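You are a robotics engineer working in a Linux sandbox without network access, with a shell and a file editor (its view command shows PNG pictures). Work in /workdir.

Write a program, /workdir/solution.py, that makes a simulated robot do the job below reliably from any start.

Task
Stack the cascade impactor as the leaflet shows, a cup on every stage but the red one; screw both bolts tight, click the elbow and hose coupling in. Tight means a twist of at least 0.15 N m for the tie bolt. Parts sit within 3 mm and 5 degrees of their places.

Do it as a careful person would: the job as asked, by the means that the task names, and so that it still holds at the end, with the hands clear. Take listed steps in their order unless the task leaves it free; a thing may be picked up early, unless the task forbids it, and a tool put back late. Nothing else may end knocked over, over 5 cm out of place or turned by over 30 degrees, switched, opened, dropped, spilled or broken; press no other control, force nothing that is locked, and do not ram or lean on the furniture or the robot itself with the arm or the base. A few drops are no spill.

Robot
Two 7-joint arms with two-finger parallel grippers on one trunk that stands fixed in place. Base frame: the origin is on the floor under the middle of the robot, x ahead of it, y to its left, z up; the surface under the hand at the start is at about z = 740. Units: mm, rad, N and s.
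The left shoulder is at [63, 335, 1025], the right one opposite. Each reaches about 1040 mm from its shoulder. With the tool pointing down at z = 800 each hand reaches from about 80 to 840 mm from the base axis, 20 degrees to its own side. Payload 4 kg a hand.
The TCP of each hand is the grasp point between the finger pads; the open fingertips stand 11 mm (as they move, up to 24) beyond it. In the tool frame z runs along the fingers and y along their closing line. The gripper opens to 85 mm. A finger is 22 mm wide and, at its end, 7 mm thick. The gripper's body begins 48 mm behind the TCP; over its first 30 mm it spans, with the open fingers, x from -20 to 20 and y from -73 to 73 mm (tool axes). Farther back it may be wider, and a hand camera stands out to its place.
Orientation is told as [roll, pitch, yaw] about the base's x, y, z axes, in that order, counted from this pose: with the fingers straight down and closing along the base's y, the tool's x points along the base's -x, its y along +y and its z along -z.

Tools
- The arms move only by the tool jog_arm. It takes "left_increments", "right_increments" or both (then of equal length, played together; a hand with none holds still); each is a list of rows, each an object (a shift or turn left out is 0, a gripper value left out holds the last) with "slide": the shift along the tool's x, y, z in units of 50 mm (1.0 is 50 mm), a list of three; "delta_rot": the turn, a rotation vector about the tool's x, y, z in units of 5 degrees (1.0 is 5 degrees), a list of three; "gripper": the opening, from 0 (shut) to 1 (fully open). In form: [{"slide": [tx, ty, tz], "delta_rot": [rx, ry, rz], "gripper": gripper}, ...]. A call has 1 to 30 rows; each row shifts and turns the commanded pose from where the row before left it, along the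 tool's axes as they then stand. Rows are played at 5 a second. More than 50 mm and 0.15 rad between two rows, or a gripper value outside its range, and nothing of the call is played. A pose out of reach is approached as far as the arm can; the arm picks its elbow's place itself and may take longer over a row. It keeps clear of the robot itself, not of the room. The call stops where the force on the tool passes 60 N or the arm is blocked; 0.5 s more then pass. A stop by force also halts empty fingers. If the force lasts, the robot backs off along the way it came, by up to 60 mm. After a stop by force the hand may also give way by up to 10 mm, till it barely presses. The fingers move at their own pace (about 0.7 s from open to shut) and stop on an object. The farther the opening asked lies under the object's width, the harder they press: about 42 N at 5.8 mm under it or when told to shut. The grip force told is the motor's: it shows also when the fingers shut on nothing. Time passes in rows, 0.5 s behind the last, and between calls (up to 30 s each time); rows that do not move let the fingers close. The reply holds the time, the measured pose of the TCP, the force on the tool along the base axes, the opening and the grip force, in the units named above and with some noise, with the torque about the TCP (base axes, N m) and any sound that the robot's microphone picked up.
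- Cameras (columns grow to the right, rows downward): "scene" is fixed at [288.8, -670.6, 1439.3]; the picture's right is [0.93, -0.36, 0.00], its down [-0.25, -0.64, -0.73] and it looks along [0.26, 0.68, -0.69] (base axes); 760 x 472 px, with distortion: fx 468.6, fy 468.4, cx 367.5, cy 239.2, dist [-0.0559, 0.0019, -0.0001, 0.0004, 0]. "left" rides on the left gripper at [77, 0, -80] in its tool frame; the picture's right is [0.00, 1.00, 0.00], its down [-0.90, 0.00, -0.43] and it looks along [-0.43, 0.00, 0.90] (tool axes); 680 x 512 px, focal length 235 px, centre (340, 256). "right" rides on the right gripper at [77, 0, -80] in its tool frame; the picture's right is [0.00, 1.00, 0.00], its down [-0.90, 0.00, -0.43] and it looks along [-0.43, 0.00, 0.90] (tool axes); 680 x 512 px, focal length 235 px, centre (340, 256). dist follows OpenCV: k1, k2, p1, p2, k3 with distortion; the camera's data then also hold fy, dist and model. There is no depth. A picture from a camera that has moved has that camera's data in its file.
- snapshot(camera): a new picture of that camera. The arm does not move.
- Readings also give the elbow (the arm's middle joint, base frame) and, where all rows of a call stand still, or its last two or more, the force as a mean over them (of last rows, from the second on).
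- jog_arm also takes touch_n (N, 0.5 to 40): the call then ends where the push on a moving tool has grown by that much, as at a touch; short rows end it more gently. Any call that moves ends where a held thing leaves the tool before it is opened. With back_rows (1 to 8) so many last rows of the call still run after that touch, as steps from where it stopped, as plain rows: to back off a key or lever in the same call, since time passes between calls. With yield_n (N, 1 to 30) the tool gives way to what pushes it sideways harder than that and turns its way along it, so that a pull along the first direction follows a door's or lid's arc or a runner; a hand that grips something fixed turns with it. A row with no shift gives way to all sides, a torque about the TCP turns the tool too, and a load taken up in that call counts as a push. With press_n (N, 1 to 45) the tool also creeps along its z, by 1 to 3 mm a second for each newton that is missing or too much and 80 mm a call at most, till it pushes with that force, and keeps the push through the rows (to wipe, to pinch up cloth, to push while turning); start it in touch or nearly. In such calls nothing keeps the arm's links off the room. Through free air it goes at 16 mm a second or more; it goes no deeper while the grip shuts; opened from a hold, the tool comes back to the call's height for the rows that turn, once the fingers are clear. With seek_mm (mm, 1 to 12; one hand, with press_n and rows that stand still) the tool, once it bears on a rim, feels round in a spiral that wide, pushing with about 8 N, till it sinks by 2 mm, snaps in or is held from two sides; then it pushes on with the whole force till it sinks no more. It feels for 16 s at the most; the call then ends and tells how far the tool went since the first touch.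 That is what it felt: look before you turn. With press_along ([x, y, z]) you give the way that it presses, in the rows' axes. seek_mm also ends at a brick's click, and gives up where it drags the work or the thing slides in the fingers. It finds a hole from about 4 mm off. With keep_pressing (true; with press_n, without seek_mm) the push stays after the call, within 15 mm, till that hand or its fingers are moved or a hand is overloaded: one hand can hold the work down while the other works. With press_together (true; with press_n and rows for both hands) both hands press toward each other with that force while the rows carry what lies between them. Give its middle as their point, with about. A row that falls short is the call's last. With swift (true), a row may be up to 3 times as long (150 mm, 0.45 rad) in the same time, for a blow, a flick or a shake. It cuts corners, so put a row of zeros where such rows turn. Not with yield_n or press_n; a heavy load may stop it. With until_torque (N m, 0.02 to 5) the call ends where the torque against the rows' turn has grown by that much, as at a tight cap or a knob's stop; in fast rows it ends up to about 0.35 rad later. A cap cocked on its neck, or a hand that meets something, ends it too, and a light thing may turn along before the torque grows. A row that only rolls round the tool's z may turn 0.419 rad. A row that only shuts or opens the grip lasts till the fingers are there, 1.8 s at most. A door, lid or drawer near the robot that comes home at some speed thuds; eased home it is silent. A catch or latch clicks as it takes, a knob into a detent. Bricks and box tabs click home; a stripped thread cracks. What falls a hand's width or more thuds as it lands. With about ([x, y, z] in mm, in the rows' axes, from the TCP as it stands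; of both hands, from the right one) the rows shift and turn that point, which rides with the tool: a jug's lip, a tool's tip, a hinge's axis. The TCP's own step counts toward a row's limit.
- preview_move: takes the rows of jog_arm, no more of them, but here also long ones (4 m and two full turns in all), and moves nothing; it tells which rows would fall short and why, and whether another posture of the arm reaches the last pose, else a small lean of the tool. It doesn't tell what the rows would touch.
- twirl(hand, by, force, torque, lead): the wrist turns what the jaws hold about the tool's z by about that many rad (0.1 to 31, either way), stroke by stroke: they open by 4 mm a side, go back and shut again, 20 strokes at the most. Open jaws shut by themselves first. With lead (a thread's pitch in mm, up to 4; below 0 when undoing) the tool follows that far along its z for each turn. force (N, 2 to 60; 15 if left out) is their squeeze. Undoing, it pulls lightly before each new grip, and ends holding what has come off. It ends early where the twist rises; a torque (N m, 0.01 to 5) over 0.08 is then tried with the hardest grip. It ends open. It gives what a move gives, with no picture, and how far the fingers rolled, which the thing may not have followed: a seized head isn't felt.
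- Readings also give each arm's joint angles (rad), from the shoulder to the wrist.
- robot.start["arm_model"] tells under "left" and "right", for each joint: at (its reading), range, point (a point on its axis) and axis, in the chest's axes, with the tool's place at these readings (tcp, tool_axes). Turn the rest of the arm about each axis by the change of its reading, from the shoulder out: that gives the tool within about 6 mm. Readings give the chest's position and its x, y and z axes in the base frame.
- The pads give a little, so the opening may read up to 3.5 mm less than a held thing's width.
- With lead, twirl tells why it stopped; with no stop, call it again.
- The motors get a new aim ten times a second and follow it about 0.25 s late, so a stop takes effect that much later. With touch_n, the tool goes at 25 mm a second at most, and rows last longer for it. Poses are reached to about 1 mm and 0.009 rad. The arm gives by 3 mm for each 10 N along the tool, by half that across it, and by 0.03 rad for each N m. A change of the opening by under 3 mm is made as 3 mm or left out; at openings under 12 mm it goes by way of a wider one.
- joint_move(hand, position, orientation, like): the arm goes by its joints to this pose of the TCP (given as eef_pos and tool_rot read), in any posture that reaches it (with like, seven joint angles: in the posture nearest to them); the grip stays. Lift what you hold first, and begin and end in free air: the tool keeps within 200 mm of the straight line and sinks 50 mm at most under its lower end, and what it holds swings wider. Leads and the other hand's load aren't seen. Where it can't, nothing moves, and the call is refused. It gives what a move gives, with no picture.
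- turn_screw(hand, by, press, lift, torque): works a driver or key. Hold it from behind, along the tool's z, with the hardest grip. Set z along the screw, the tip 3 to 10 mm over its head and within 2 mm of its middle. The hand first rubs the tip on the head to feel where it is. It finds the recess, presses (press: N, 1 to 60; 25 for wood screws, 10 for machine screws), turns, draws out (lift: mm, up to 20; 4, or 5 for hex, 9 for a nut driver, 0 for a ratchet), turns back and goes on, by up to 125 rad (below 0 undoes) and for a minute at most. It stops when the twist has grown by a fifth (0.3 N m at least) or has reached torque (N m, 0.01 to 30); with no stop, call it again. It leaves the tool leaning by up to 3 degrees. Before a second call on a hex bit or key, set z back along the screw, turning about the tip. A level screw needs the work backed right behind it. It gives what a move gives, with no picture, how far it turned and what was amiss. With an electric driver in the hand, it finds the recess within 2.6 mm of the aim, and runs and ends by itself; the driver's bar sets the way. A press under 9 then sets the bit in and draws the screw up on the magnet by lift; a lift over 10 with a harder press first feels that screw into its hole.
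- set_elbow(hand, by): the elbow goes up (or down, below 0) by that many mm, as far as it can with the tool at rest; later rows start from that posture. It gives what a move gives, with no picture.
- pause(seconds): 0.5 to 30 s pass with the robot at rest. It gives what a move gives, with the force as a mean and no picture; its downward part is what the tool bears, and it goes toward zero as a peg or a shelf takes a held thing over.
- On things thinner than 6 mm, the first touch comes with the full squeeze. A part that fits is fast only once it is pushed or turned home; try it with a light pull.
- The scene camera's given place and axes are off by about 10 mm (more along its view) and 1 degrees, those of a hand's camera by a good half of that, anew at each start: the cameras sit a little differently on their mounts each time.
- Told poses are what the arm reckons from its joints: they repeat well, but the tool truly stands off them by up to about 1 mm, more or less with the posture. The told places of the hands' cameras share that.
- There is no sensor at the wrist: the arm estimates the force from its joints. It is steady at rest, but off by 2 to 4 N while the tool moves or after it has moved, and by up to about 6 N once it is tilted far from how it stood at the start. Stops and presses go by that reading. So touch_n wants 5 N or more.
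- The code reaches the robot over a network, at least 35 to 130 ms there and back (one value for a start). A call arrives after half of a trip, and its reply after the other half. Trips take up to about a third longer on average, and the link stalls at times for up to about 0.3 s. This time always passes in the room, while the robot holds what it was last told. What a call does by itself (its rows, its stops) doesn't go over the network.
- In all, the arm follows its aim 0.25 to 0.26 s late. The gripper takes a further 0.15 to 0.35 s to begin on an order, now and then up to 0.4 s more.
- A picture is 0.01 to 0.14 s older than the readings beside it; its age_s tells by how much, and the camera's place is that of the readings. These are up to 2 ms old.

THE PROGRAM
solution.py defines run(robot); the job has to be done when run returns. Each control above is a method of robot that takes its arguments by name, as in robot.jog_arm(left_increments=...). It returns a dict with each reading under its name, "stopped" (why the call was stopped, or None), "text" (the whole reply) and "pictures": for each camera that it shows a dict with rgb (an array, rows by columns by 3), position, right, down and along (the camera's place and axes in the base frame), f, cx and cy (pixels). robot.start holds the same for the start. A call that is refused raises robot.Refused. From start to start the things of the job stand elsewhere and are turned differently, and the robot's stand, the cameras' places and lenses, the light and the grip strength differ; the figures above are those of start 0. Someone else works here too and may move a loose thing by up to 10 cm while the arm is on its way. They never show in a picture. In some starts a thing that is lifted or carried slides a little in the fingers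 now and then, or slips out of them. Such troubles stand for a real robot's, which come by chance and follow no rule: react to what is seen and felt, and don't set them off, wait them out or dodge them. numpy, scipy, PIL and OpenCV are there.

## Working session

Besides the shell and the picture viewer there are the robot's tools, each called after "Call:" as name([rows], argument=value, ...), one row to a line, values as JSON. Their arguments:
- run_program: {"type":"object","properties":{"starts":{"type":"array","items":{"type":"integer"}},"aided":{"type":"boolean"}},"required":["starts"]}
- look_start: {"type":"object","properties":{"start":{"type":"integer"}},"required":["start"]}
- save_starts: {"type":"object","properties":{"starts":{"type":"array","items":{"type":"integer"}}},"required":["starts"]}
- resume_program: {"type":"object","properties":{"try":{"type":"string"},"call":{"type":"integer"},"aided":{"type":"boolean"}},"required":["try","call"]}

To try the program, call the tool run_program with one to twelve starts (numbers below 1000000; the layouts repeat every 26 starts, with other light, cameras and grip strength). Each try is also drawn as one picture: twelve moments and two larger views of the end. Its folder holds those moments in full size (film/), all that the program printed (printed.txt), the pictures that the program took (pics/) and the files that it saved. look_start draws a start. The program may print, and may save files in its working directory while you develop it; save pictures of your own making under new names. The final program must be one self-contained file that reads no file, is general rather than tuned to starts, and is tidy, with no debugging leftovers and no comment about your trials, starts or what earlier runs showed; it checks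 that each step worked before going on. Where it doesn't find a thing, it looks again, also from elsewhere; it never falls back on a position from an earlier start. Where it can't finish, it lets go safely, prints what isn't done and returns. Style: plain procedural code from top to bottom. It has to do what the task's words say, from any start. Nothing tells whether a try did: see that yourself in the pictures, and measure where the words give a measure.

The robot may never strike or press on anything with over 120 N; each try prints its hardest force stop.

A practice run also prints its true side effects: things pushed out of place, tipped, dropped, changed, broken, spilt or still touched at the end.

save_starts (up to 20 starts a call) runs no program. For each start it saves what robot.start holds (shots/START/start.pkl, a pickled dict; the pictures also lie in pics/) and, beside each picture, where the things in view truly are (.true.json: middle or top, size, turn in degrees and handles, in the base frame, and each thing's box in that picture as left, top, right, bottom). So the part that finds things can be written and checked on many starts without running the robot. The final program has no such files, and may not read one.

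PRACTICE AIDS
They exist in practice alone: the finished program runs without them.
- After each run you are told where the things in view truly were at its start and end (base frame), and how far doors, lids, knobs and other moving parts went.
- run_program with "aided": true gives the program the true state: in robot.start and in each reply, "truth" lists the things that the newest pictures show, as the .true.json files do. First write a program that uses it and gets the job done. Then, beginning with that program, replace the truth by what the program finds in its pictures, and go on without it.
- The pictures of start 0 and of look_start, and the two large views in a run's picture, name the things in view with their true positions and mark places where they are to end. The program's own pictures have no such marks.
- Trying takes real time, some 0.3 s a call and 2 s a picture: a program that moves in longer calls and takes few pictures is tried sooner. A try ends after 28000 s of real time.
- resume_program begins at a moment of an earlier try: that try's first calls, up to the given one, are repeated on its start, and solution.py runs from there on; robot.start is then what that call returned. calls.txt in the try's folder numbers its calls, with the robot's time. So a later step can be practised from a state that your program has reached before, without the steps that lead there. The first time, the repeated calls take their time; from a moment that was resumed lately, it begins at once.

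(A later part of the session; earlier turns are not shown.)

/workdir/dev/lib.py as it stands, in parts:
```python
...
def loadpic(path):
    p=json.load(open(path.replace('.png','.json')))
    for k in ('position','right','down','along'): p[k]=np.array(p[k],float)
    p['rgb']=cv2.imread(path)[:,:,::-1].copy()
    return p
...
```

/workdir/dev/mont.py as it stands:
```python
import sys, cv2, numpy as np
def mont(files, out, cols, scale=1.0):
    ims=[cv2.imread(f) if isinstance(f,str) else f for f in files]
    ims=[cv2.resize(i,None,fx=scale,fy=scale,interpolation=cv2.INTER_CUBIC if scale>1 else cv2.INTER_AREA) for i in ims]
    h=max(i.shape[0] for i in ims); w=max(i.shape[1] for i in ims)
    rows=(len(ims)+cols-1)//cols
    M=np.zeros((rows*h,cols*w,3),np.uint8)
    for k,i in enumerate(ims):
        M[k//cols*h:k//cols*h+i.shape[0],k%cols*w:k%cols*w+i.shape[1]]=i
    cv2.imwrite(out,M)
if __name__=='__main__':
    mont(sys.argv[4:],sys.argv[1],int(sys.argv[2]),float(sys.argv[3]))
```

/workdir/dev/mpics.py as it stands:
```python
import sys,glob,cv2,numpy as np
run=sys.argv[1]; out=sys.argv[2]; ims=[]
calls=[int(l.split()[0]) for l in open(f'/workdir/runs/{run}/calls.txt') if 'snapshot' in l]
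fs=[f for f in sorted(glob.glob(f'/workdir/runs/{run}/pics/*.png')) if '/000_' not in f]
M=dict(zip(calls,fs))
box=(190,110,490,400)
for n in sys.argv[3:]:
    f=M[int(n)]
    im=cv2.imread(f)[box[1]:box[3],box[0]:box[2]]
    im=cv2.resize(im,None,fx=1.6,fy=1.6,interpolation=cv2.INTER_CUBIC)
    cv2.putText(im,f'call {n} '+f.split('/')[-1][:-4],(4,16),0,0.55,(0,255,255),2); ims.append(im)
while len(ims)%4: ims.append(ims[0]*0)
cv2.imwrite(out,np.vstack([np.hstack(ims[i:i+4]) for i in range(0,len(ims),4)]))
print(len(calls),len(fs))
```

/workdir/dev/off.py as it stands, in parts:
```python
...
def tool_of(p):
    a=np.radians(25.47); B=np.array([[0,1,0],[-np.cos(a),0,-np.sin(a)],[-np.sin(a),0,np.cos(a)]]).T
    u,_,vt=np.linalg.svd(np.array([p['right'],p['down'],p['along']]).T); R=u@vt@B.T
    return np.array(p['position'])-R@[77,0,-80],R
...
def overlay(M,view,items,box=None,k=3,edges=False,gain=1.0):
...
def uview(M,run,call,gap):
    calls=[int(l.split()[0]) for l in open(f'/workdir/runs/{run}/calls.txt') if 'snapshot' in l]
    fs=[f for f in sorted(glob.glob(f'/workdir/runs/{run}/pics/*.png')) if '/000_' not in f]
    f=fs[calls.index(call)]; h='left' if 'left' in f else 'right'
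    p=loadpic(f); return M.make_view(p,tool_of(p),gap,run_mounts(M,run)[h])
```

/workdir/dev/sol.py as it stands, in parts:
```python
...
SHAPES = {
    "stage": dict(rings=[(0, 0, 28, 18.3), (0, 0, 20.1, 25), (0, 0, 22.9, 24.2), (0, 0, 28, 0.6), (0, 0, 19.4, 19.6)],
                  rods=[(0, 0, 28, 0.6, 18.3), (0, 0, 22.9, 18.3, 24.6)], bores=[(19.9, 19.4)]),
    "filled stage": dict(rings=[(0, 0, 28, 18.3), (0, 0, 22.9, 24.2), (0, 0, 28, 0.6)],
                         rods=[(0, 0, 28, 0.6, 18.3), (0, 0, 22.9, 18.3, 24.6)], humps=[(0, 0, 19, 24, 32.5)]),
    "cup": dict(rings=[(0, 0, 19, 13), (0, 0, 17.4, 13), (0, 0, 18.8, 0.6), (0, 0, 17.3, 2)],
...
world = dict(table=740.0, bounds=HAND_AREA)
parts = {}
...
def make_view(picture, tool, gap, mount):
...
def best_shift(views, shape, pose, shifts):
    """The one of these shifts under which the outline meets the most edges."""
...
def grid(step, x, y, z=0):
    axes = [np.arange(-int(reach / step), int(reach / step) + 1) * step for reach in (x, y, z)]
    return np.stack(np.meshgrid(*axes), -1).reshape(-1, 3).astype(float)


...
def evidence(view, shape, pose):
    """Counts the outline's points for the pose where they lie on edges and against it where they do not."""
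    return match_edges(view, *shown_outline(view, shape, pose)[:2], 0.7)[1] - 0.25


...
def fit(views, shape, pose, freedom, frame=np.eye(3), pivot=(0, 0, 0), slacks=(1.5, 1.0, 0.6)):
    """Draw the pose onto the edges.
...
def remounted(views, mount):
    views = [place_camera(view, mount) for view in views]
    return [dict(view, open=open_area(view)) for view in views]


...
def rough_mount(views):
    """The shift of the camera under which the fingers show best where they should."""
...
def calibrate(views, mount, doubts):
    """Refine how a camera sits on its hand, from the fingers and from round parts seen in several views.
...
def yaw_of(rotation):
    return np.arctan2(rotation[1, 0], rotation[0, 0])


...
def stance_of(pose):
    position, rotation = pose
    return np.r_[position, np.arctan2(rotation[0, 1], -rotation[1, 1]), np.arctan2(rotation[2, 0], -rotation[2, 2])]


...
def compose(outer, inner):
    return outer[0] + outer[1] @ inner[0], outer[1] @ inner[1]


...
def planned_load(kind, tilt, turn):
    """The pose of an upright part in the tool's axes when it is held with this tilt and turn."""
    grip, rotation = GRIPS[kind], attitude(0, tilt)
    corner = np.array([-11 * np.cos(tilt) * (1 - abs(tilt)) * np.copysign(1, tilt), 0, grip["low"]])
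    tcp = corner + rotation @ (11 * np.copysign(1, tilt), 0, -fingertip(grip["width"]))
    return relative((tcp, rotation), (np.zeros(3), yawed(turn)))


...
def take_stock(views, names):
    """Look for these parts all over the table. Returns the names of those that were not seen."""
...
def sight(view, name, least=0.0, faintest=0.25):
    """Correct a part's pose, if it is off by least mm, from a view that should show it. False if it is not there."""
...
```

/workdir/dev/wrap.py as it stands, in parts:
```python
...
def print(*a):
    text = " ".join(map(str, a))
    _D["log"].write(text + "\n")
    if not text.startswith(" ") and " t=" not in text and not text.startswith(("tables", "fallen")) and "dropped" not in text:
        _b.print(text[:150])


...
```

View /workdir/runs/040_start216/film.png

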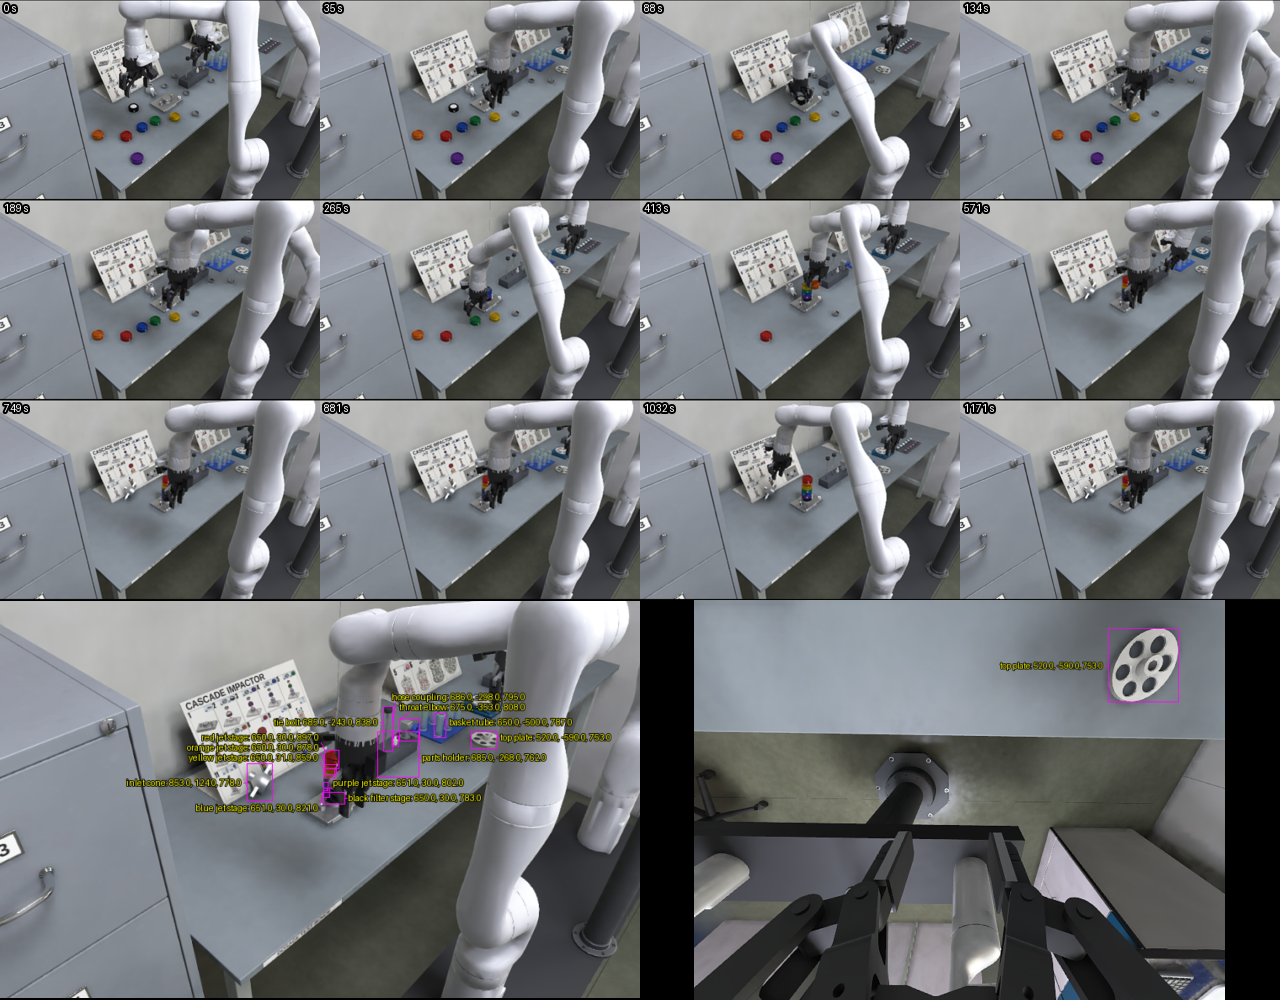

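```bash
cd /workdir; awk '$2>470 && $2<590' runs/040_start216/calls.txt | tr '\n' ';' | sed 's/ s / /g'; echo; echo; grep -n . runs/040_start220/calls.txt | sed -n '225,345p' | cut -d: -f2 | tr '\n' ';' | sed 's/ s / /g; s/jog_arm/j/g'
```

```text
224 470.7 jog_arm;225 472.5 jog_arm;226 474.7 jog_arm;227 475.9 jog_arm;228 478.1 jog_arm;229 478.1 snapshot;230 481.5 jog_arm;231 482.7 joint_move;232 487.9 jog_arm;233 488.0 snapshot;234 490.6 jog_arm;235 494.0 jog_arm;236 495.7 jog_arm;237 497.1 jog_arm;238 499.6 jog_arm;239 500.8 jog_arm;240 502.9 jog_arm;241 503.0 snapshot;242 507.5 jog_arm;243 508.3 joint_move;244 511.2 jog_arm;245 511.2 snapshot;246 514.2 jog_arm;247 514.2 snapshot;248 517.2 jog_arm;249 517.2 snapshot;250 520.2 jog_arm;251 520.3 snapshot;252 524.3 jog_arm;253 526.1 joint_move;254 528.9 jog_arm;255 529.0 snapshot;256 531.9 jog_arm;257 532.0 snapshot;258 535.0 jog_arm;259 535.0 snapshot;260 538.0 jog_arm;261 538.0 snapshot;262 542.3 jog_arm;263 543.8 joint_move;264 546.1 jog_arm;265 546.1 snapshot;266 548.7 jog_arm;267 548.7 snapshot;268 551.5 jog_arm;269 551.5 snapshot;270 554.1 jog_arm;271 554.2 snapshot;272 559.2 jog_arm;273 560.8 joint_move;274 563.1 jog_arm;275 563.2 snapshot;276 565.7 jog_arm;277 565.8 snapshot;278 568.5 jog_arm;279 568.6 snapshot;280 571.1 jog_arm;281 571.2 snapshot;282 575.2 jog_arm;283 577.4 jog_arm;284 577.5 snapshot;285 580.7 jog_arm;286 582.0 joint_move;287 584.9 jog_arm;288 585.0 snapshot;289 587.9 jog_arm;290 587.9 snapshot;

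225 454.3 j;226 455.7 j;227 460.6 j;228 460.7 snapshot;229 463.3 j;230 465.1 j;231 467.2 j;232 469.4 j;233 470.6 j;234 472.8 j;235 472.8 snapshot;236 477.3 j;237 477.4 snapshot;238 479.9 j;239 483.3 j;240 485.2 j;241 486.6 j;242 491.7 j;243 491.8 snapshot;244 494.4 j;245 496.2 j;246 498.1 j;247 500.0 j;248 501.9 j;249 502.0 snapshot;250 504.7 j;251 506.5 j;252 508.7 j;253 510.9 j;254 512.0 j;255 514.2 j;256 514.3 snapshot;257 518.4 j;258 519.9 joint_move;259 523.3 j;260 523.4 snapshot;261 526.2 j;262 529.6 j;263 531.6 j;264 533.0 j;265 535.0 j;266 535.0 snapshot;267 537.7 j;268 539.5 j;269 541.6 j;270 543.8 j;271 545.6 j;272 547.8 j;273 547.9 snapshot;274 550.5 j;275 550.5 snapshot;276 553.2 j;277 556.6 j;278 558.5 j;279 560.0 j;280 560.1 snapshot;281 565.0 j;282 565.1 snapshot;283 568.0 j;284 568.1 snapshot;285 571.0 j;286 571.1 snapshot;287 574.0 j;288 574.0 snapshot;289 577.5 j;290 578.8 joint_move;291 581.6 j;292 581.7 snapshot;293 584.6 j;294 584.7 snapshot;295 587.6 j;296 587.7 snapshot;297 590.6 j;298 590.7 snapshot;299 595.5 j;300 597.1 joint_move;301 599.4 j;302 599.5 snapshot;303 602.0 j;304 602.0 snapshot;305 604.8 j;306 604.9 snapshot;307 607.4 j;308 607.5 snapshot;309 612.1 j;310 613.8 joint_move;311 616.0 j;312 616.2 snapshot;313 618.8 j;314 618.8 snapshot;315 621.5 j;316 621.6 snapshot;317 624.1 j;318 624.2 snapshot;319 628.5 j;320 630.7 j;321 630.8 snapshot;322 634.8 j;323 636.0 joint_move;324 638.9 j;325 639.0 snapshot;326 641.9 j;327 641.9 snapshot;328 644.8 j;329 644.9 snapshot;330 647.8 j;331 647.9 snapshot;332 651.1 j;333 652.9 joint_move;334 655.7 j;335 655.8 snapshot;336 658.7 j;337 658.8 snapshot;338 661.6 j;339 661.7 snapshot;340 664.6 j;341 664.7 snapshot;342 668.9 j;343 670.9 joint_move;344 673.1 j;345 673.2 snapshot;
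```

```bash
cd /workdir; python dev/mpics.py 040_start220 view/a.png 235 237 243 249 256 260 266 273 275 280 282 284; python - <<'EOF'
import cv2,glob,numpy as np
run='040_start216'
calls=[int(l.split()[0]) for l in open(f'/workdir/runs/{run}/calls.txt') if 'snapshot' in l]
fs=[f for f in sorted(glob.glob(f'/workdir/runs/{run}/pics/*.png')) if '/000_' not in f]
M=dict(zip(calls,fs))
ims=[cv2.imread(M[c]) for c in (233,241,247,249)]
cv2.imwrite('view/b.png',np.vstack([np.hstack(ims[:2]),np.hstack(ims[2:])]))
EOF
```

```text
157 157
```

View /workdir/view/a.png

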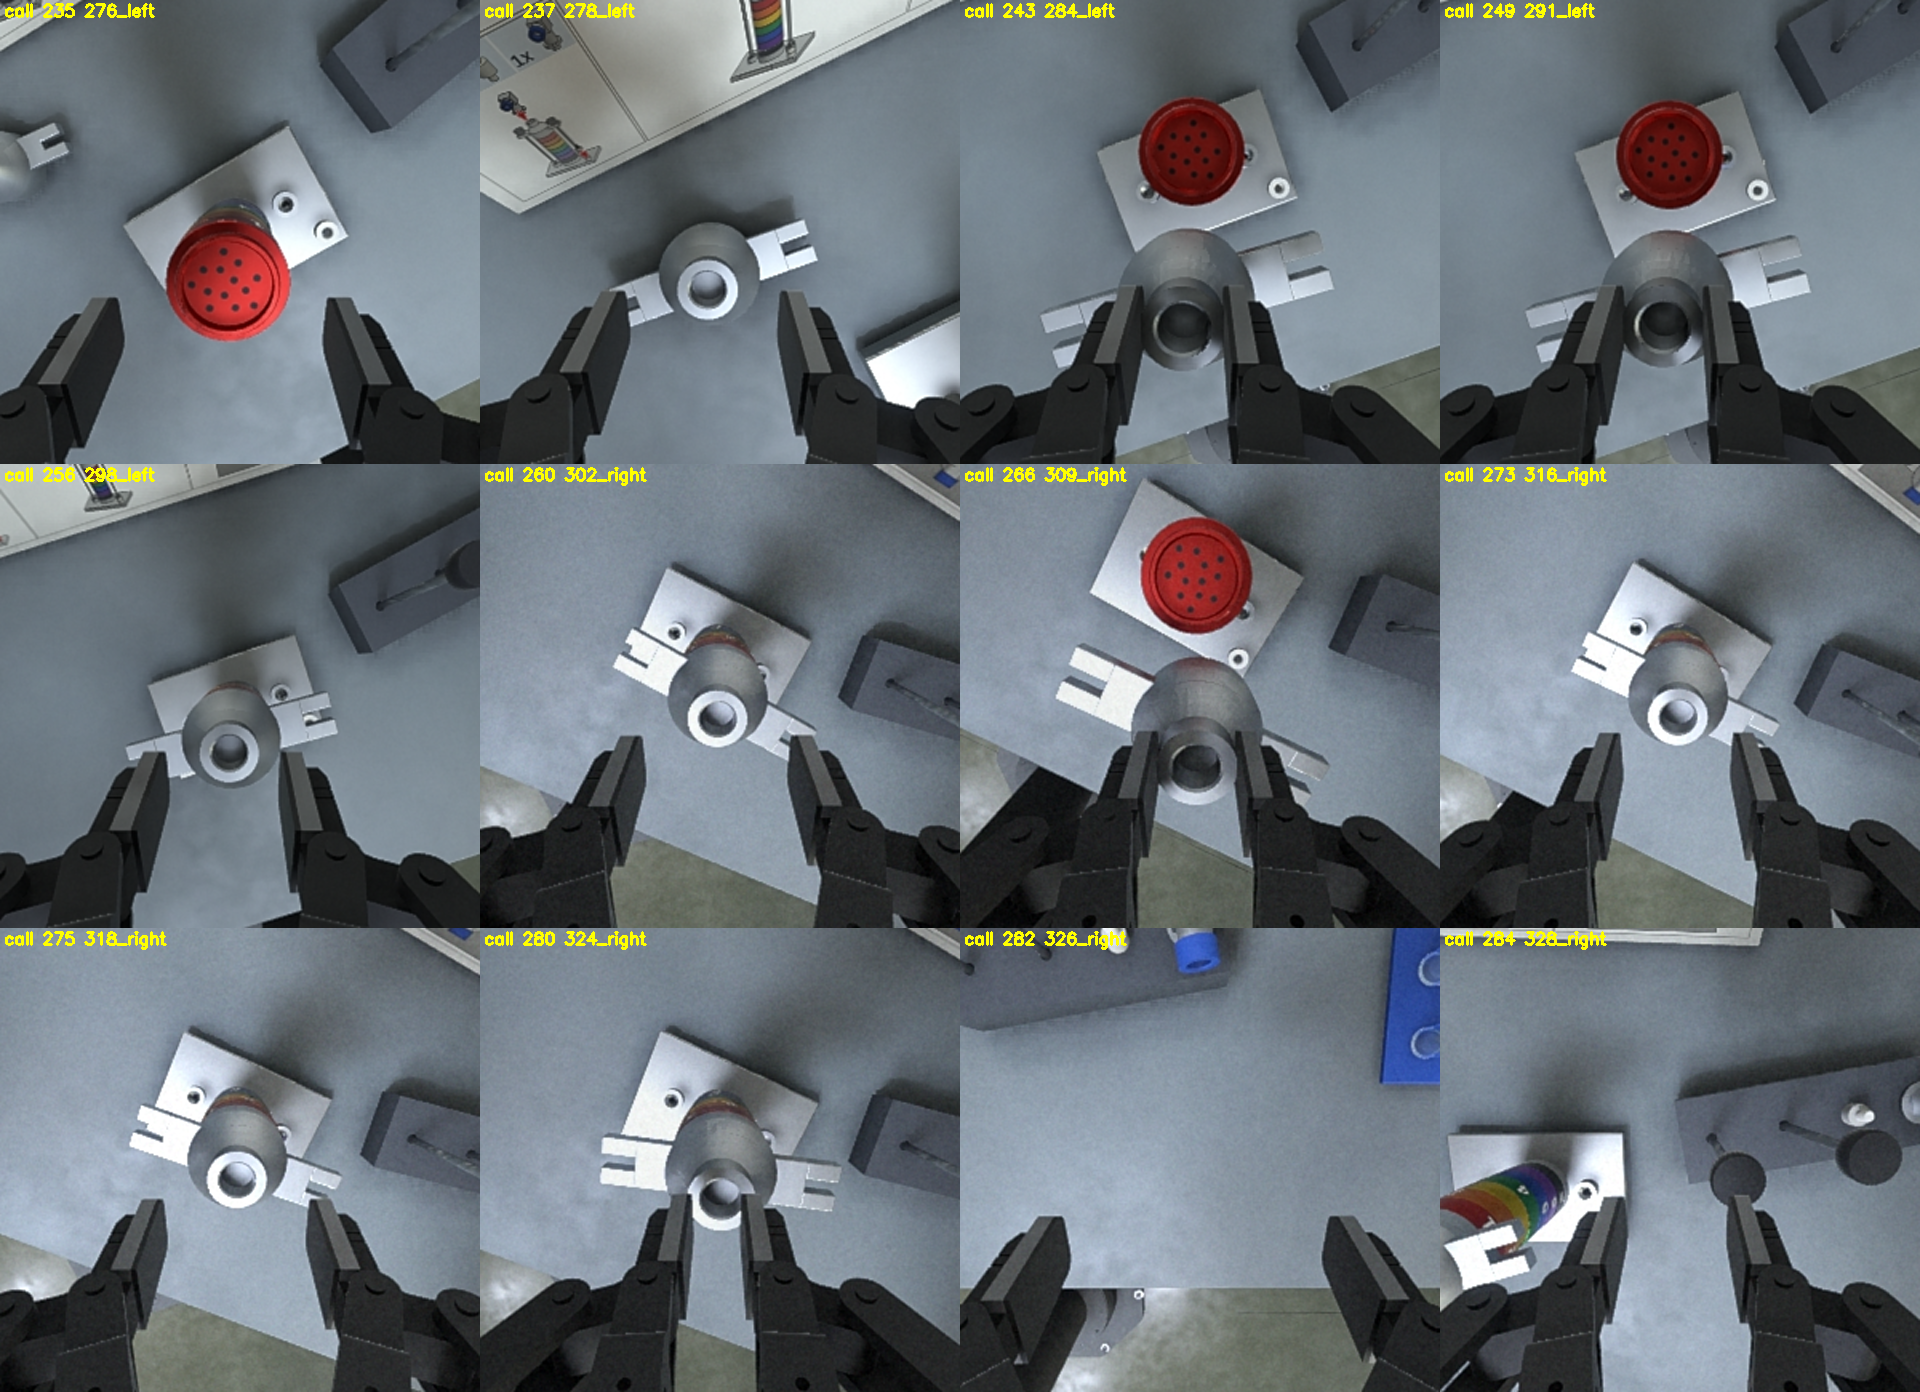

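View /workdir/view/b.png

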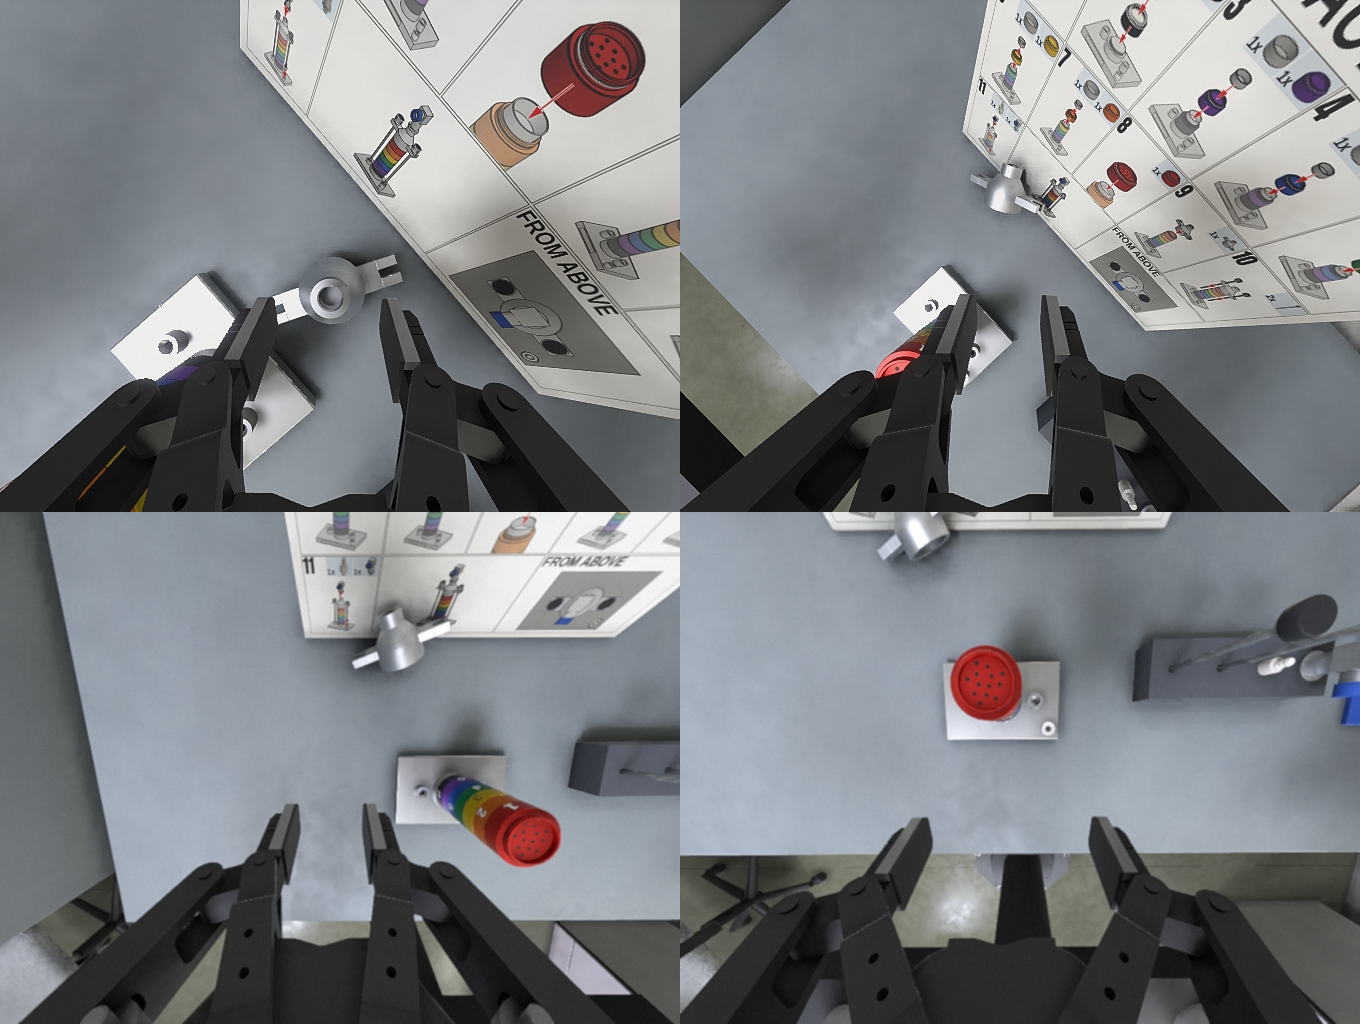

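```bash
cd /workdir/dev; cat > t30.py <<'EOF'
from off import *
import sol as M, builtins
run='040_start220'
M.world['truth']=[]; M.world['table']=740.
f=f'/tmp/mount_{run}.pkl'
out={}; S={}; tables=[740.]
for h in ('left','right'):
    fs=[x for x in sorted(glob.glob(f'/workdir/runs/{run}/pics/*_{h}.png')) if '000_' not in x][:4]
    S[h]=[M.make_view(loadpic(x),tool_of(loadpic(x)),g,np.zeros(7)) for x,g in zip(fs,(85.2,36,85.2,36))]
    out[h],t=M.calibrate(S[h],M.rough_mount(S[h]),M.DOUBT_TABLE); tables.append(t)
M.world['table']=np.median(tables); V=[]
for h in S: out[h]=M.calibrate(S[h],out[h],M.DOUBT_ZOOM)[0]; V+=M.remounted(S[h],out[h])
out['table']=M.world['table']
pickle.dump(out,open(f,'wb')); print(out,tables)
M.take_stock(V,['base','cone']); base=M.parts['base']; print(base[0],np.degrees(M.yaw_of(base[1])),M.parts['cone'][0],np.degrees(M.yaw_of(M.parts['cone'][1])))
T=M.world['table']
ims=[]
for c,g in ((237,50),(243,28),(249,28),(256,39),(260,50),(266,28),(273,39),(275,50),(280,13)):
    v=uview(M,run,c,g); print(c,M.stance_of(v['tool']).round(2))
    if c in (243,249,266):
        M.parts['red']=(np.r_[652,-70,T+144],np.eye(3)); M.sight(v,'red'); print(M.parts['red'][0]); continue
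    if c>237: M.parts['cone']=(np.r_[650.5,-70,T+163],base[1])
    M.sight(v,'cone'); print('   ',M.parts['cone'][0].round(1),np.degrees(M.yaw_of(M.parts['cone'][1])).round(1))
    ims.append(overlay(M,v,[(M.SHAPES['cone'],M.parts['cone'])],k=600))
mont(ims,'/workdir/view/a.png',3)
EOF
python t30.py
```

```text
{'left': array([ 0.50522584,  6.16606905, -1.91009958,  0.00390155,  0.00571592,  0.00243421,  0.00247826]), 'right': array([  0.74813724,   1.23935149, -10.20834467,  -0.00082919,  -0.01031821,   0.00191138,  -0.00038343]), 'table': 740.0183749992094} [740.0, 740.6221553467412, 740.0183749992094]
    stock base [650. -71. 740.] 0.63 0 1
    stock cone [791.  66. 740.] 0.65 0 1
[650.46334586 -70.84849767 740.018375  ] -0.15089014348764498 [791.34546604  65.55650054 740.018375  ] 172.41141415948425
237 [788.84  67.04 866.98  -0.48   0.35]
    sight cone r=0.72 moved [0.1 0.5 0. ] yaw -0.2 
    ears 0.72 0.72 at 172
    [791.4  66.  740. ] 172.2
243 [588.25 -45.58 998.95  -0.35   0.35]
    sight red r=0.54 moved [ 1.2 -0.2  0. ] yaw 0.0 
[653.20488669 -70.22857529 884.018375  ]
249 [589.4  -46.97 998.17  -0.35   0.35]
    sight red r=0.59 moved [1.  0.1 0. ] yaw 0.0 
[652.99458063 -69.93092369 884.018375  ]
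256 [ 650.08  -68.85 1034.01   -0.32    0.35]
    sight cone r=0.77 moved [1.9 0.3 0. ] yaw -3.4 
    ears 0.77 0.75 at 176
    [652.4 -69.7 903. ] -3.6
260 [ 650.55  -71.8  1028.23    0.46    0.17]
    sight cone r=0.70 moved [ 1.1 -1.5  0. ] yaw -3.3 
    ears 0.70 0.67 at 176
    [651.6 -71.5 903. ] -3.4
266 [ 594.42 -103.91  997.79    0.51    0.17]
    sight red r=0.69 moved [ 0.  -1.2  0. ] yaw 0.0 
[652.00476737 -71.17019987 884.018375  ]
273 [ 649.59  -71.27 1027.94    0.53    0.17]
    sight cone r=0.69 moved [ 1.1 -0.7  0. ] yaw 4.2 
    ears 0.69 0.69 at 4
    [651.6 -70.7 903. ] 4.0
275 [ 649.41  -71.6  1028.32    0.42    0.17]
    sight cone r=0.69 moved [ 1.2 -0.5  0. ] yaw 4.1 
    ears 0.69 0.69 at 4
    [651.7 -70.5 903. ] 4.0
280 [ 648.98  -71.1  1004.17    0.42    0.17]
    sight cone r=0.42 moved [ 1.5 -1.8  0. ] yaw 7.8 
    ears 0.42 0.57 at 16
    [652.  -71.8 903. ] 16.0
```

View /workdir/view/a.png

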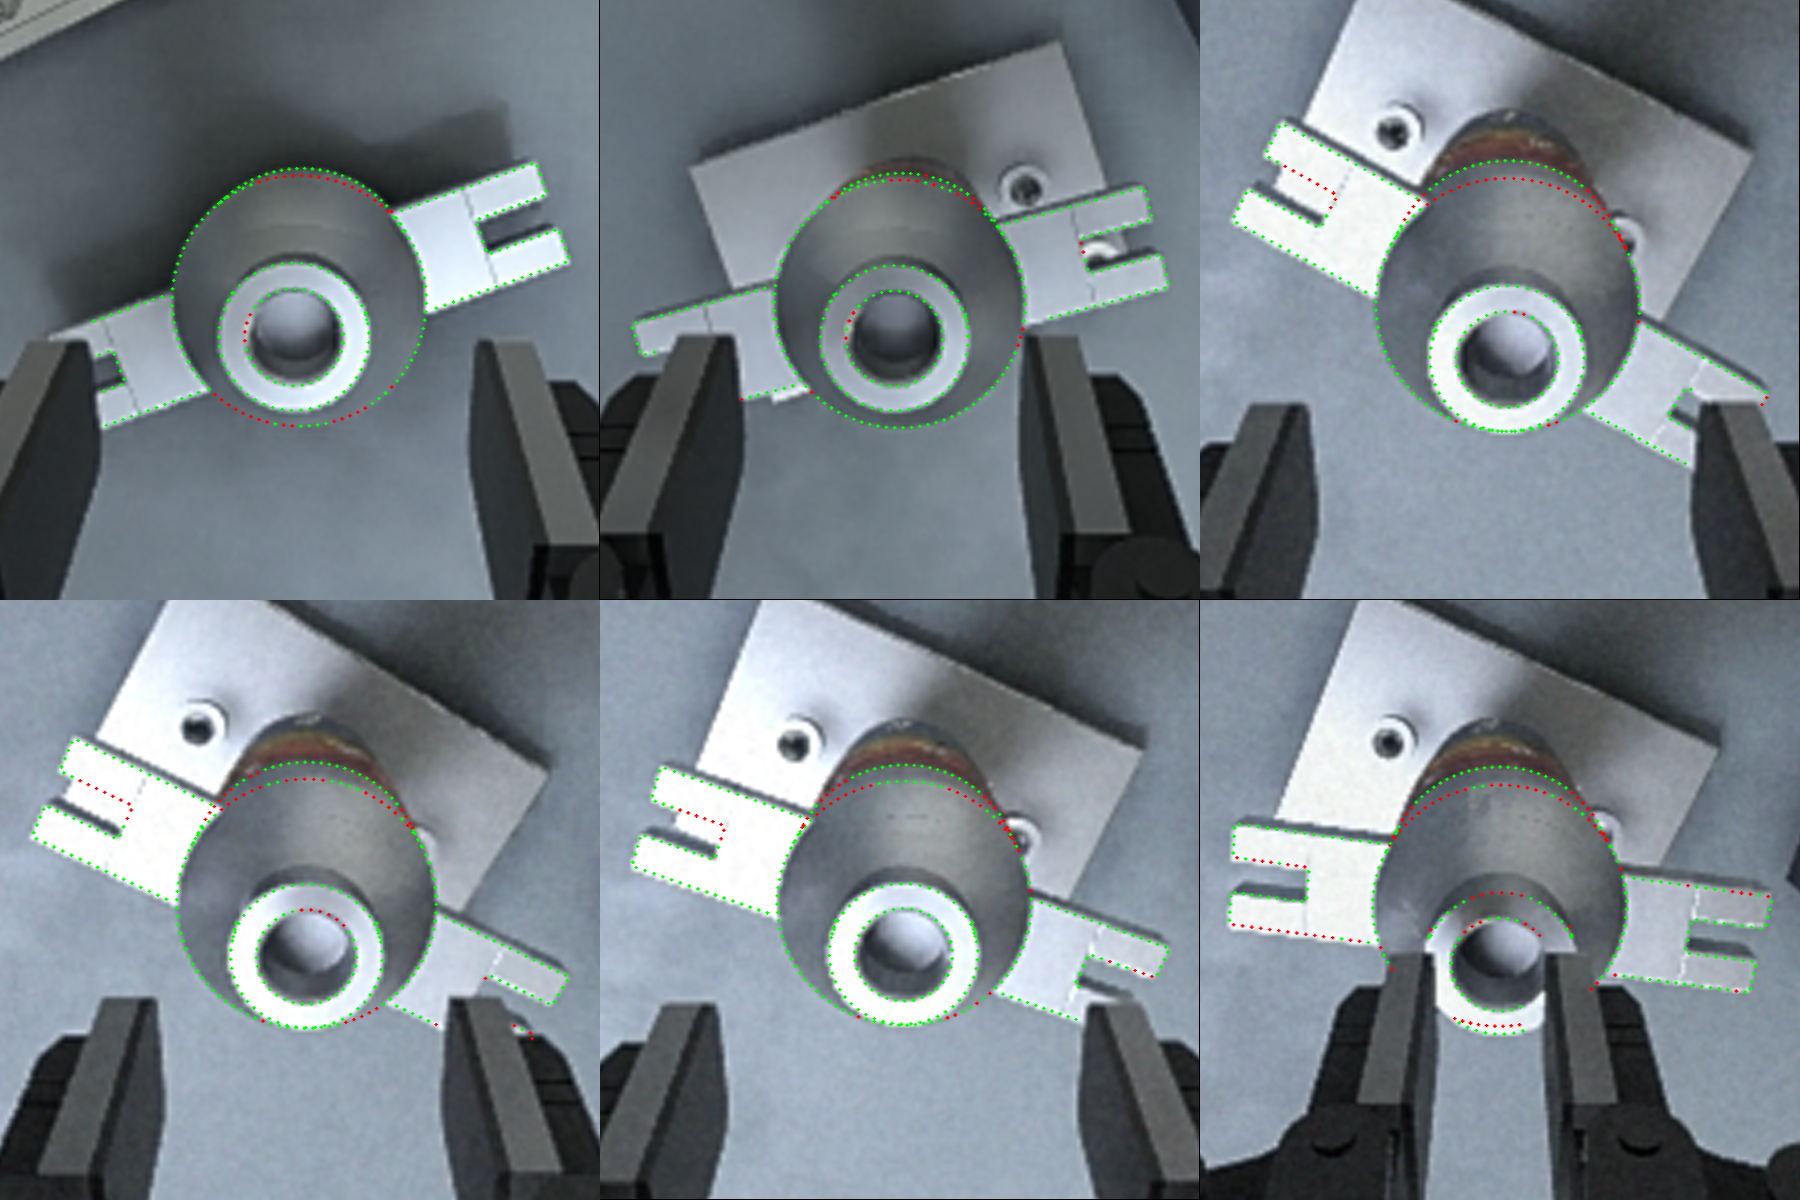

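```bash
cd /workdir/dev; cat > t31.py <<'EOF'
from off import *
import sol as M
M.world['truth']=[]; M.world['table']=740.
run='040_start220'; ims=[]
for c,tilt in ((243,20),(249,20),(266,10)):
    v=uview(M,run,c,28); tool=v['tool']; st=M.stance_of(tool); shape=M.SHAPES['cone']
    best=[]
    for yaw in np.radians(np.arange(-10,10.1,1)):
        exp=M.compose(tool,M.planned_load('cone',np.radians(tilt),yaw-st[3]))
        axes=np.c_[np.cross(tool[1][:,1],M.UP),tool[1][:,1],M.UP]
        p=M.best_shift([v],shape,exp,M.grid(1,6,0,4)@axes.T)
        p=M.fit([v],shape,p,(3,.3,3,0.0,0.1,0.05),axes,50*M.UP)
        best.append((M.evidence(v,shape,p).sum(),p,exp))
    e,p,exp=max(best,key=lambda b:b[0])
    print(c,st.round(3),e,((p[0]-exp[0])@axes).round(1),np.degrees(M.Rotation.from_matrix(p[1]).as_rotvec()@axes).round(1))
    ims.append(overlay(M,v,[(shape,p)],k=600))
mont(ims,'/workdir/view/a.png',3)
EOF
python t31.py; grep -h -A1 "load s.*" ../runs/03[2-9]_*/log.txt | grep "n=2[0-9][0-9] .*tilt . yaw" | head -0; for f in ../runs/03[2-489]_*/log.txt ../runs/028*/log.txt; do awk '/^cone t=/{c=1} /^bolt|== step/{c=0} c&&/load .*\*/{print "   ",$0} c&&/sight cone/{print $0}' $f | cut -c1-150 | sed -n '2,3p'; done | head -70
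```

```text
243 [588.248 -45.584 998.953  -0.351   0.348] 88.72830628114545 [ 0.8 -0.2 -0.4] [-0.1  0.  -3.5]
249 [589.401 -46.972 998.175  -0.35    0.347] 101.10449533737014 [ 2.1 -0.1 -5.1] [-0.1 -0.3 -5. ]
266 [ 594.419 -103.913  997.791    0.514    0.172] 95.00100415602591 [-0.5  0.  -1.3] [0.2 0.2 3.2]
        load steady* r=0.65 n=244 [0.3 0.6 0. ] [-0.   0.   0.1] | true err [-0.5 -0.2 -0.5] at [618.0, 36.0, 956.0] tilt 0 yaw 90.0
    sight cone r=0.69 moved [ 0.6 -0.6  0. ] yaw -0.1 | true err [-0.5 -0.2 -0.4] at [651.0, -21.0, 932.0] tilt 0 yaw 90.0
        load steady* r=0.41 n=278 [ 0.1 -0.2  0. ] [-0.   0.  -1.7] | true err [-0.9  0.4  0.1] at [588.0, 42.0, 955.0] tilt 1 yaw -86.0
    sight cone r=0.74 moved [-0.  -0.9  0. ] yaw 5.6 | true err [ 0.   0.3 -0.6] at [651.0, 29.0, 932.0] tilt 0 yaw -84.0
    sight cone r=0.69 moved [-0.   0.1  0. ] yaw 0.0 | true err [ 0.3 -0.1 -0.4] at [545.0, 36.0, 769.0] tilt 0 yaw 90.0
        load steady* r=0.59 n=239 [0.3 0.3 0. ] [-0.  0.  0.] | true err [ 0.3  0.5 -0.4] at [607.0, 78.0, 956.0] tilt 0 yaw 90.0
        load steady* r=0.66 n=238 [ 0.4  0.1 -0. ] [ 0.  -0.   0.1] | true err [-0.  -0.4  0.7] at [594.0, -103.0, 955.0] tilt 0 yaw 90.0
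    sight cone r=0.75 moved [-0.5  0.1  0. ] yaw -0.3 | true err [ 0.4 -0.7 -0.1] at [649.0, -69.0, 932.0] tilt 0 yaw 90.0
        load steady* r=0.59 n=217 [-0.6 -0.   0. ] [ 0.  -0.  -0.2] | true err [ 0.1 -0.4 -0.6] at [652.0, -28.0, 956.0] tilt 0 yaw 90.0
    sight cone r=0.74 moved [-0.  -0.6  0. ] yaw 0.2 | true err [ 0.4 -0.7 -0.4] at [700.0, -71.0, 932.0] tilt 0 yaw 90.0
        load steady* r=0.60 n=247 [ 0.5 -0.6  0. ] [-0.   0.  -0.1] | true err [-0.2 -0.3 -0.1] at [594.0, -37.0, 956.0] tilt 0 yaw 90.0
    sight cone r=0.75 moved [ 0.4 -0.9  0. ] yaw 0.1 | true err [-0.5 -0.7 -0.5] at [651.0, -71.0, 932.0] tilt 0 yaw 90.0
        load steady* r=0.57 n=208 [ 0.5  0.2 -0. ] [ 0.  -0.  -0.4] | true err [-0.1 -0.1 -0.4] at [589.0, 52.0, 955.0] tilt 0 yaw -90.0
    sight cone r=0.68 moved [-0.4 -0.1  0. ] yaw -0.4 | true err [-0.1 -0.1 -0.5] at [650.0, 29.0, 932.0] tilt 0 yaw -90.0
        load steady* r=0.59 n=272 [1.1 0.1 0.1] [ 0.   0.  -0.1] | true err [-0.2  0.  -1. ] at [585.0, 30.0, 956.0] tilt 0 yaw 90.0
    sight cone r=0.66 moved [0.2 0.  0. ] yaw -0.3 | true err [ 0.3  0.8 -1.1] at [650.0, 29.0, 932.0] tilt 0 yaw 90.0
        load steady* r=0.69 n=236 [-0.   0.  -0.1] [ 0.   0.  -0.1] | true err [-0.2 -0.2 -0.1] at [585.0, 31.0, 956.0] tilt 0 yaw 50.0
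    sight cone r=0.73 moved [ 0.3 -0.5  0. ] yaw -1.2 | true err [ 0.5 -0.4 -0.1] at [650.0, 30.0, 932.0] tilt 0 yaw 50.0
        load steady* r=0.51 n=247 [ 0.2  0.2 -0. ] [-0.  -0.  -0.3] | true err [-0.6 -0.9 -0.2] at [585.0, -9.0, 956.0] tilt 0 yaw 130.0
    sight cone r=0.69 moved [0.5 0.  0. ] yaw 0.1 | true err [ 0.2 -0.2 -0.1] at [650.0, -21.0, 932.0] tilt 0 yaw 130.0
        load steady* r=0.51 n=233 [ 0.  0. -0.] [-0.   0.  -0.6] | true err [0.7 0.3 0.3] at [619.0, -15.0, 956.0] tilt 0 yaw -111.0
    sight cone r=0.66 moved [-0.3  0.3  0. ] yaw 0.2 | true err [ 0.6  0.5 -0.3] at [650.0, -71.0, 932.0] tilt 0 yaw -110.0
        load steady* r=0.66 n=254 [-0.  0. -0.] [ 0.   0.  -0.1] | true err [-0.5  0.5 -0.1] at [601.0, -29.0, 956.0] tilt 0 yaw 50.0
    sight cone r=0.72 moved [-0.2 -0.2  0. ] yaw 0.4 | true err [ 0.1 -0.7  0. ] at [650.0, -70.0, 932.0] tilt 0 yaw 50.0
        load steady* r=0.69 n=237 [ 0.8  0.1 -0. ] [-0.   0.  -0.1] | true err [-0.2 -0.3 -0.3] at [585.0, 31.0, 956.0] tilt 0 yaw 50.0
    sight cone r=0.73 moved [ 0.4 -0.5  0. ] yaw -1.0 | true err [ 0.5 -0.4  0. ] at [651.0, 30.0, 932.0] tilt 0 yaw 50.0
        load steady* r=0.50 n=235 [ 0.1 -0.2  0. ] [ 0.   0.  -0.3] | true err [ 0.3  0.5 -0.2] at [619.0, -15.0, 956.0] tilt 0 yaw -110.0
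    sight cone r=0.64 moved [-0.5  0.1  0. ] yaw 0.1 | true err [ 0.3  0.2 -0.6] at [650.0, -71.0, 932.0] tilt 0 yaw -110.0
        load steady* r=0.66 n=251 [0.4 0.1 0. ] [ 0.   0.  -0.1] | true err [-0.7 -0.4 -0.2] at [600.0, -28.0, 956.0] tilt 0 yaw 50.0
    sight cone r=0.73 moved [-0.2  0.4  0. ] yaw 0.5 | true err [ 0.2 -0.7  0. ] at [650.0, -70.0, 932.0] tilt 0 yaw 50.0
        load steady* r=0.68 n=255 [-0.3  0.  -0. ] [-0.   0.   0.2] | true err [ 0.7  0.1 -0.3] at [588.0, -142.0, 957.0] tilt 0 yaw -90.0
    sight cone r=0.73 moved [-0.5  0.6  0. ] yaw -0.2 | true err [-0.3  0.6 -0.1] at [650.0, -120.0, 932.0] tilt 0 yaw -90.0
        load steady* r=0.57 n=232 [ 0.   0.  -0.1] [ 0. -0.  0.] | true err [ 0.4  1.1 -0.3] at [644.0, -105.0, 955.0] tilt 0 yaw 90.0
    sight cone r=0.74 moved [0.2 0.2 0. ] yaw 0.2 | true err [ 0.6  1.1 -0.4] at [700.0, -72.0, 932.0] tilt 0 yaw 90.0
        load steady* r=0.51 n=199 [ 0.4  0.  -0. ] [ 0.   0.  -1.1] | true err [0.7 0.9 0.4] at [638.0, -48.0, 956.0] tilt 1 yaw -92.0
    sight cone r=0.65 moved [-0.2  0.2  0. ] yaw -0.8 | true err [-0.   1.1 -0.1] at [700.0, -70.0, 932.0] tilt 0 yaw -91.0
        load steady* r=0.62 n=234 [ 0.2 -0.2 -0.1] [-0.   0.  -0.2] | true err [0.2 1.  0. ] at [609.0, -22.0, 956.0] tilt 0 yaw -90.0
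    sight cone r=0.68 moved [ 0.5 -0.1  0. ] yaw -0.3 | true err [-0.1  0.6  0.1] at [651.0, -72.0, 932.0] tilt 0 yaw -90.0
        load steady* r=0.56 n=231 [0.1 0.2 0. ] [-0.  0.  0.] | true err [0.1 1.  0.2] at [643.0, 11.0, 956.0] tilt 0 yaw 90.0
    sight cone r=0.73 moved [-0.1 -0.7  0. ] yaw -0.2 | true err [ 0.5  0.6 -0.1] at [700.0, -22.0, 932.0] tilt 0 yaw 90.0
        load steady* r=0.55 n=250 [ 0.5 -0.3  0.1] [-0.  -0.  -0.1] | true err [-0.   0.3 -0.2] at [596.0, 112.0, 956.0] tilt 0 yaw 90.0
    sight cone r=0.65 moved [0.7 0.4 0. ] yaw -0.2 | true err [-0.1 -0.1 -0.8] at [652.0, 80.0, 932.0] tilt 0 yaw 90.0
        load steady* r=0.59 n=273 [0.6 0.  0.1] [ 0.  -0.   0.3] | true err [-0.4 -0.1 -0.8] at [586.0, 29.0, 956.0] tilt 0 yaw -90.0
    sight cone r=0.63 moved [0.7 0.5 0. ] yaw 0.0 | true err [ 0.4 -0.  -1.1] at [651.0, 29.0, 932.0] tilt 0 yaw -90.0
        load steady* r=0.38 n=260 [ 0.3 -0.2  0. ] [ 0.  -0.  -0.2] | true err [0.4 0.2 0.1] at [588.0, 53.0, 956.0] tilt 1 yaw 86.0
    sight cone r=0.71 moved [-0.5  0.5  0. ] yaw -3.8 | true err [ 0.1  0.4 -0.4] at [650.0, 30.0, 932.0] tilt 0 yaw 86.0
        load steady* r=0.60 n=236 [ 0.7 -0.1  0.1] [-0.   0.  -0.3] | true err [-0.2  0.2 -0.1] at [594.0, 13.0, 956.0] tilt 0 yaw -90.0
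    sight cone r=0.71 moved [0.4 0.1 0. ] yaw 0.0 | true err [-0.1  0.2  0. ] at [651.0, -20.0, 932.0] tilt 0 yaw -90.0
```

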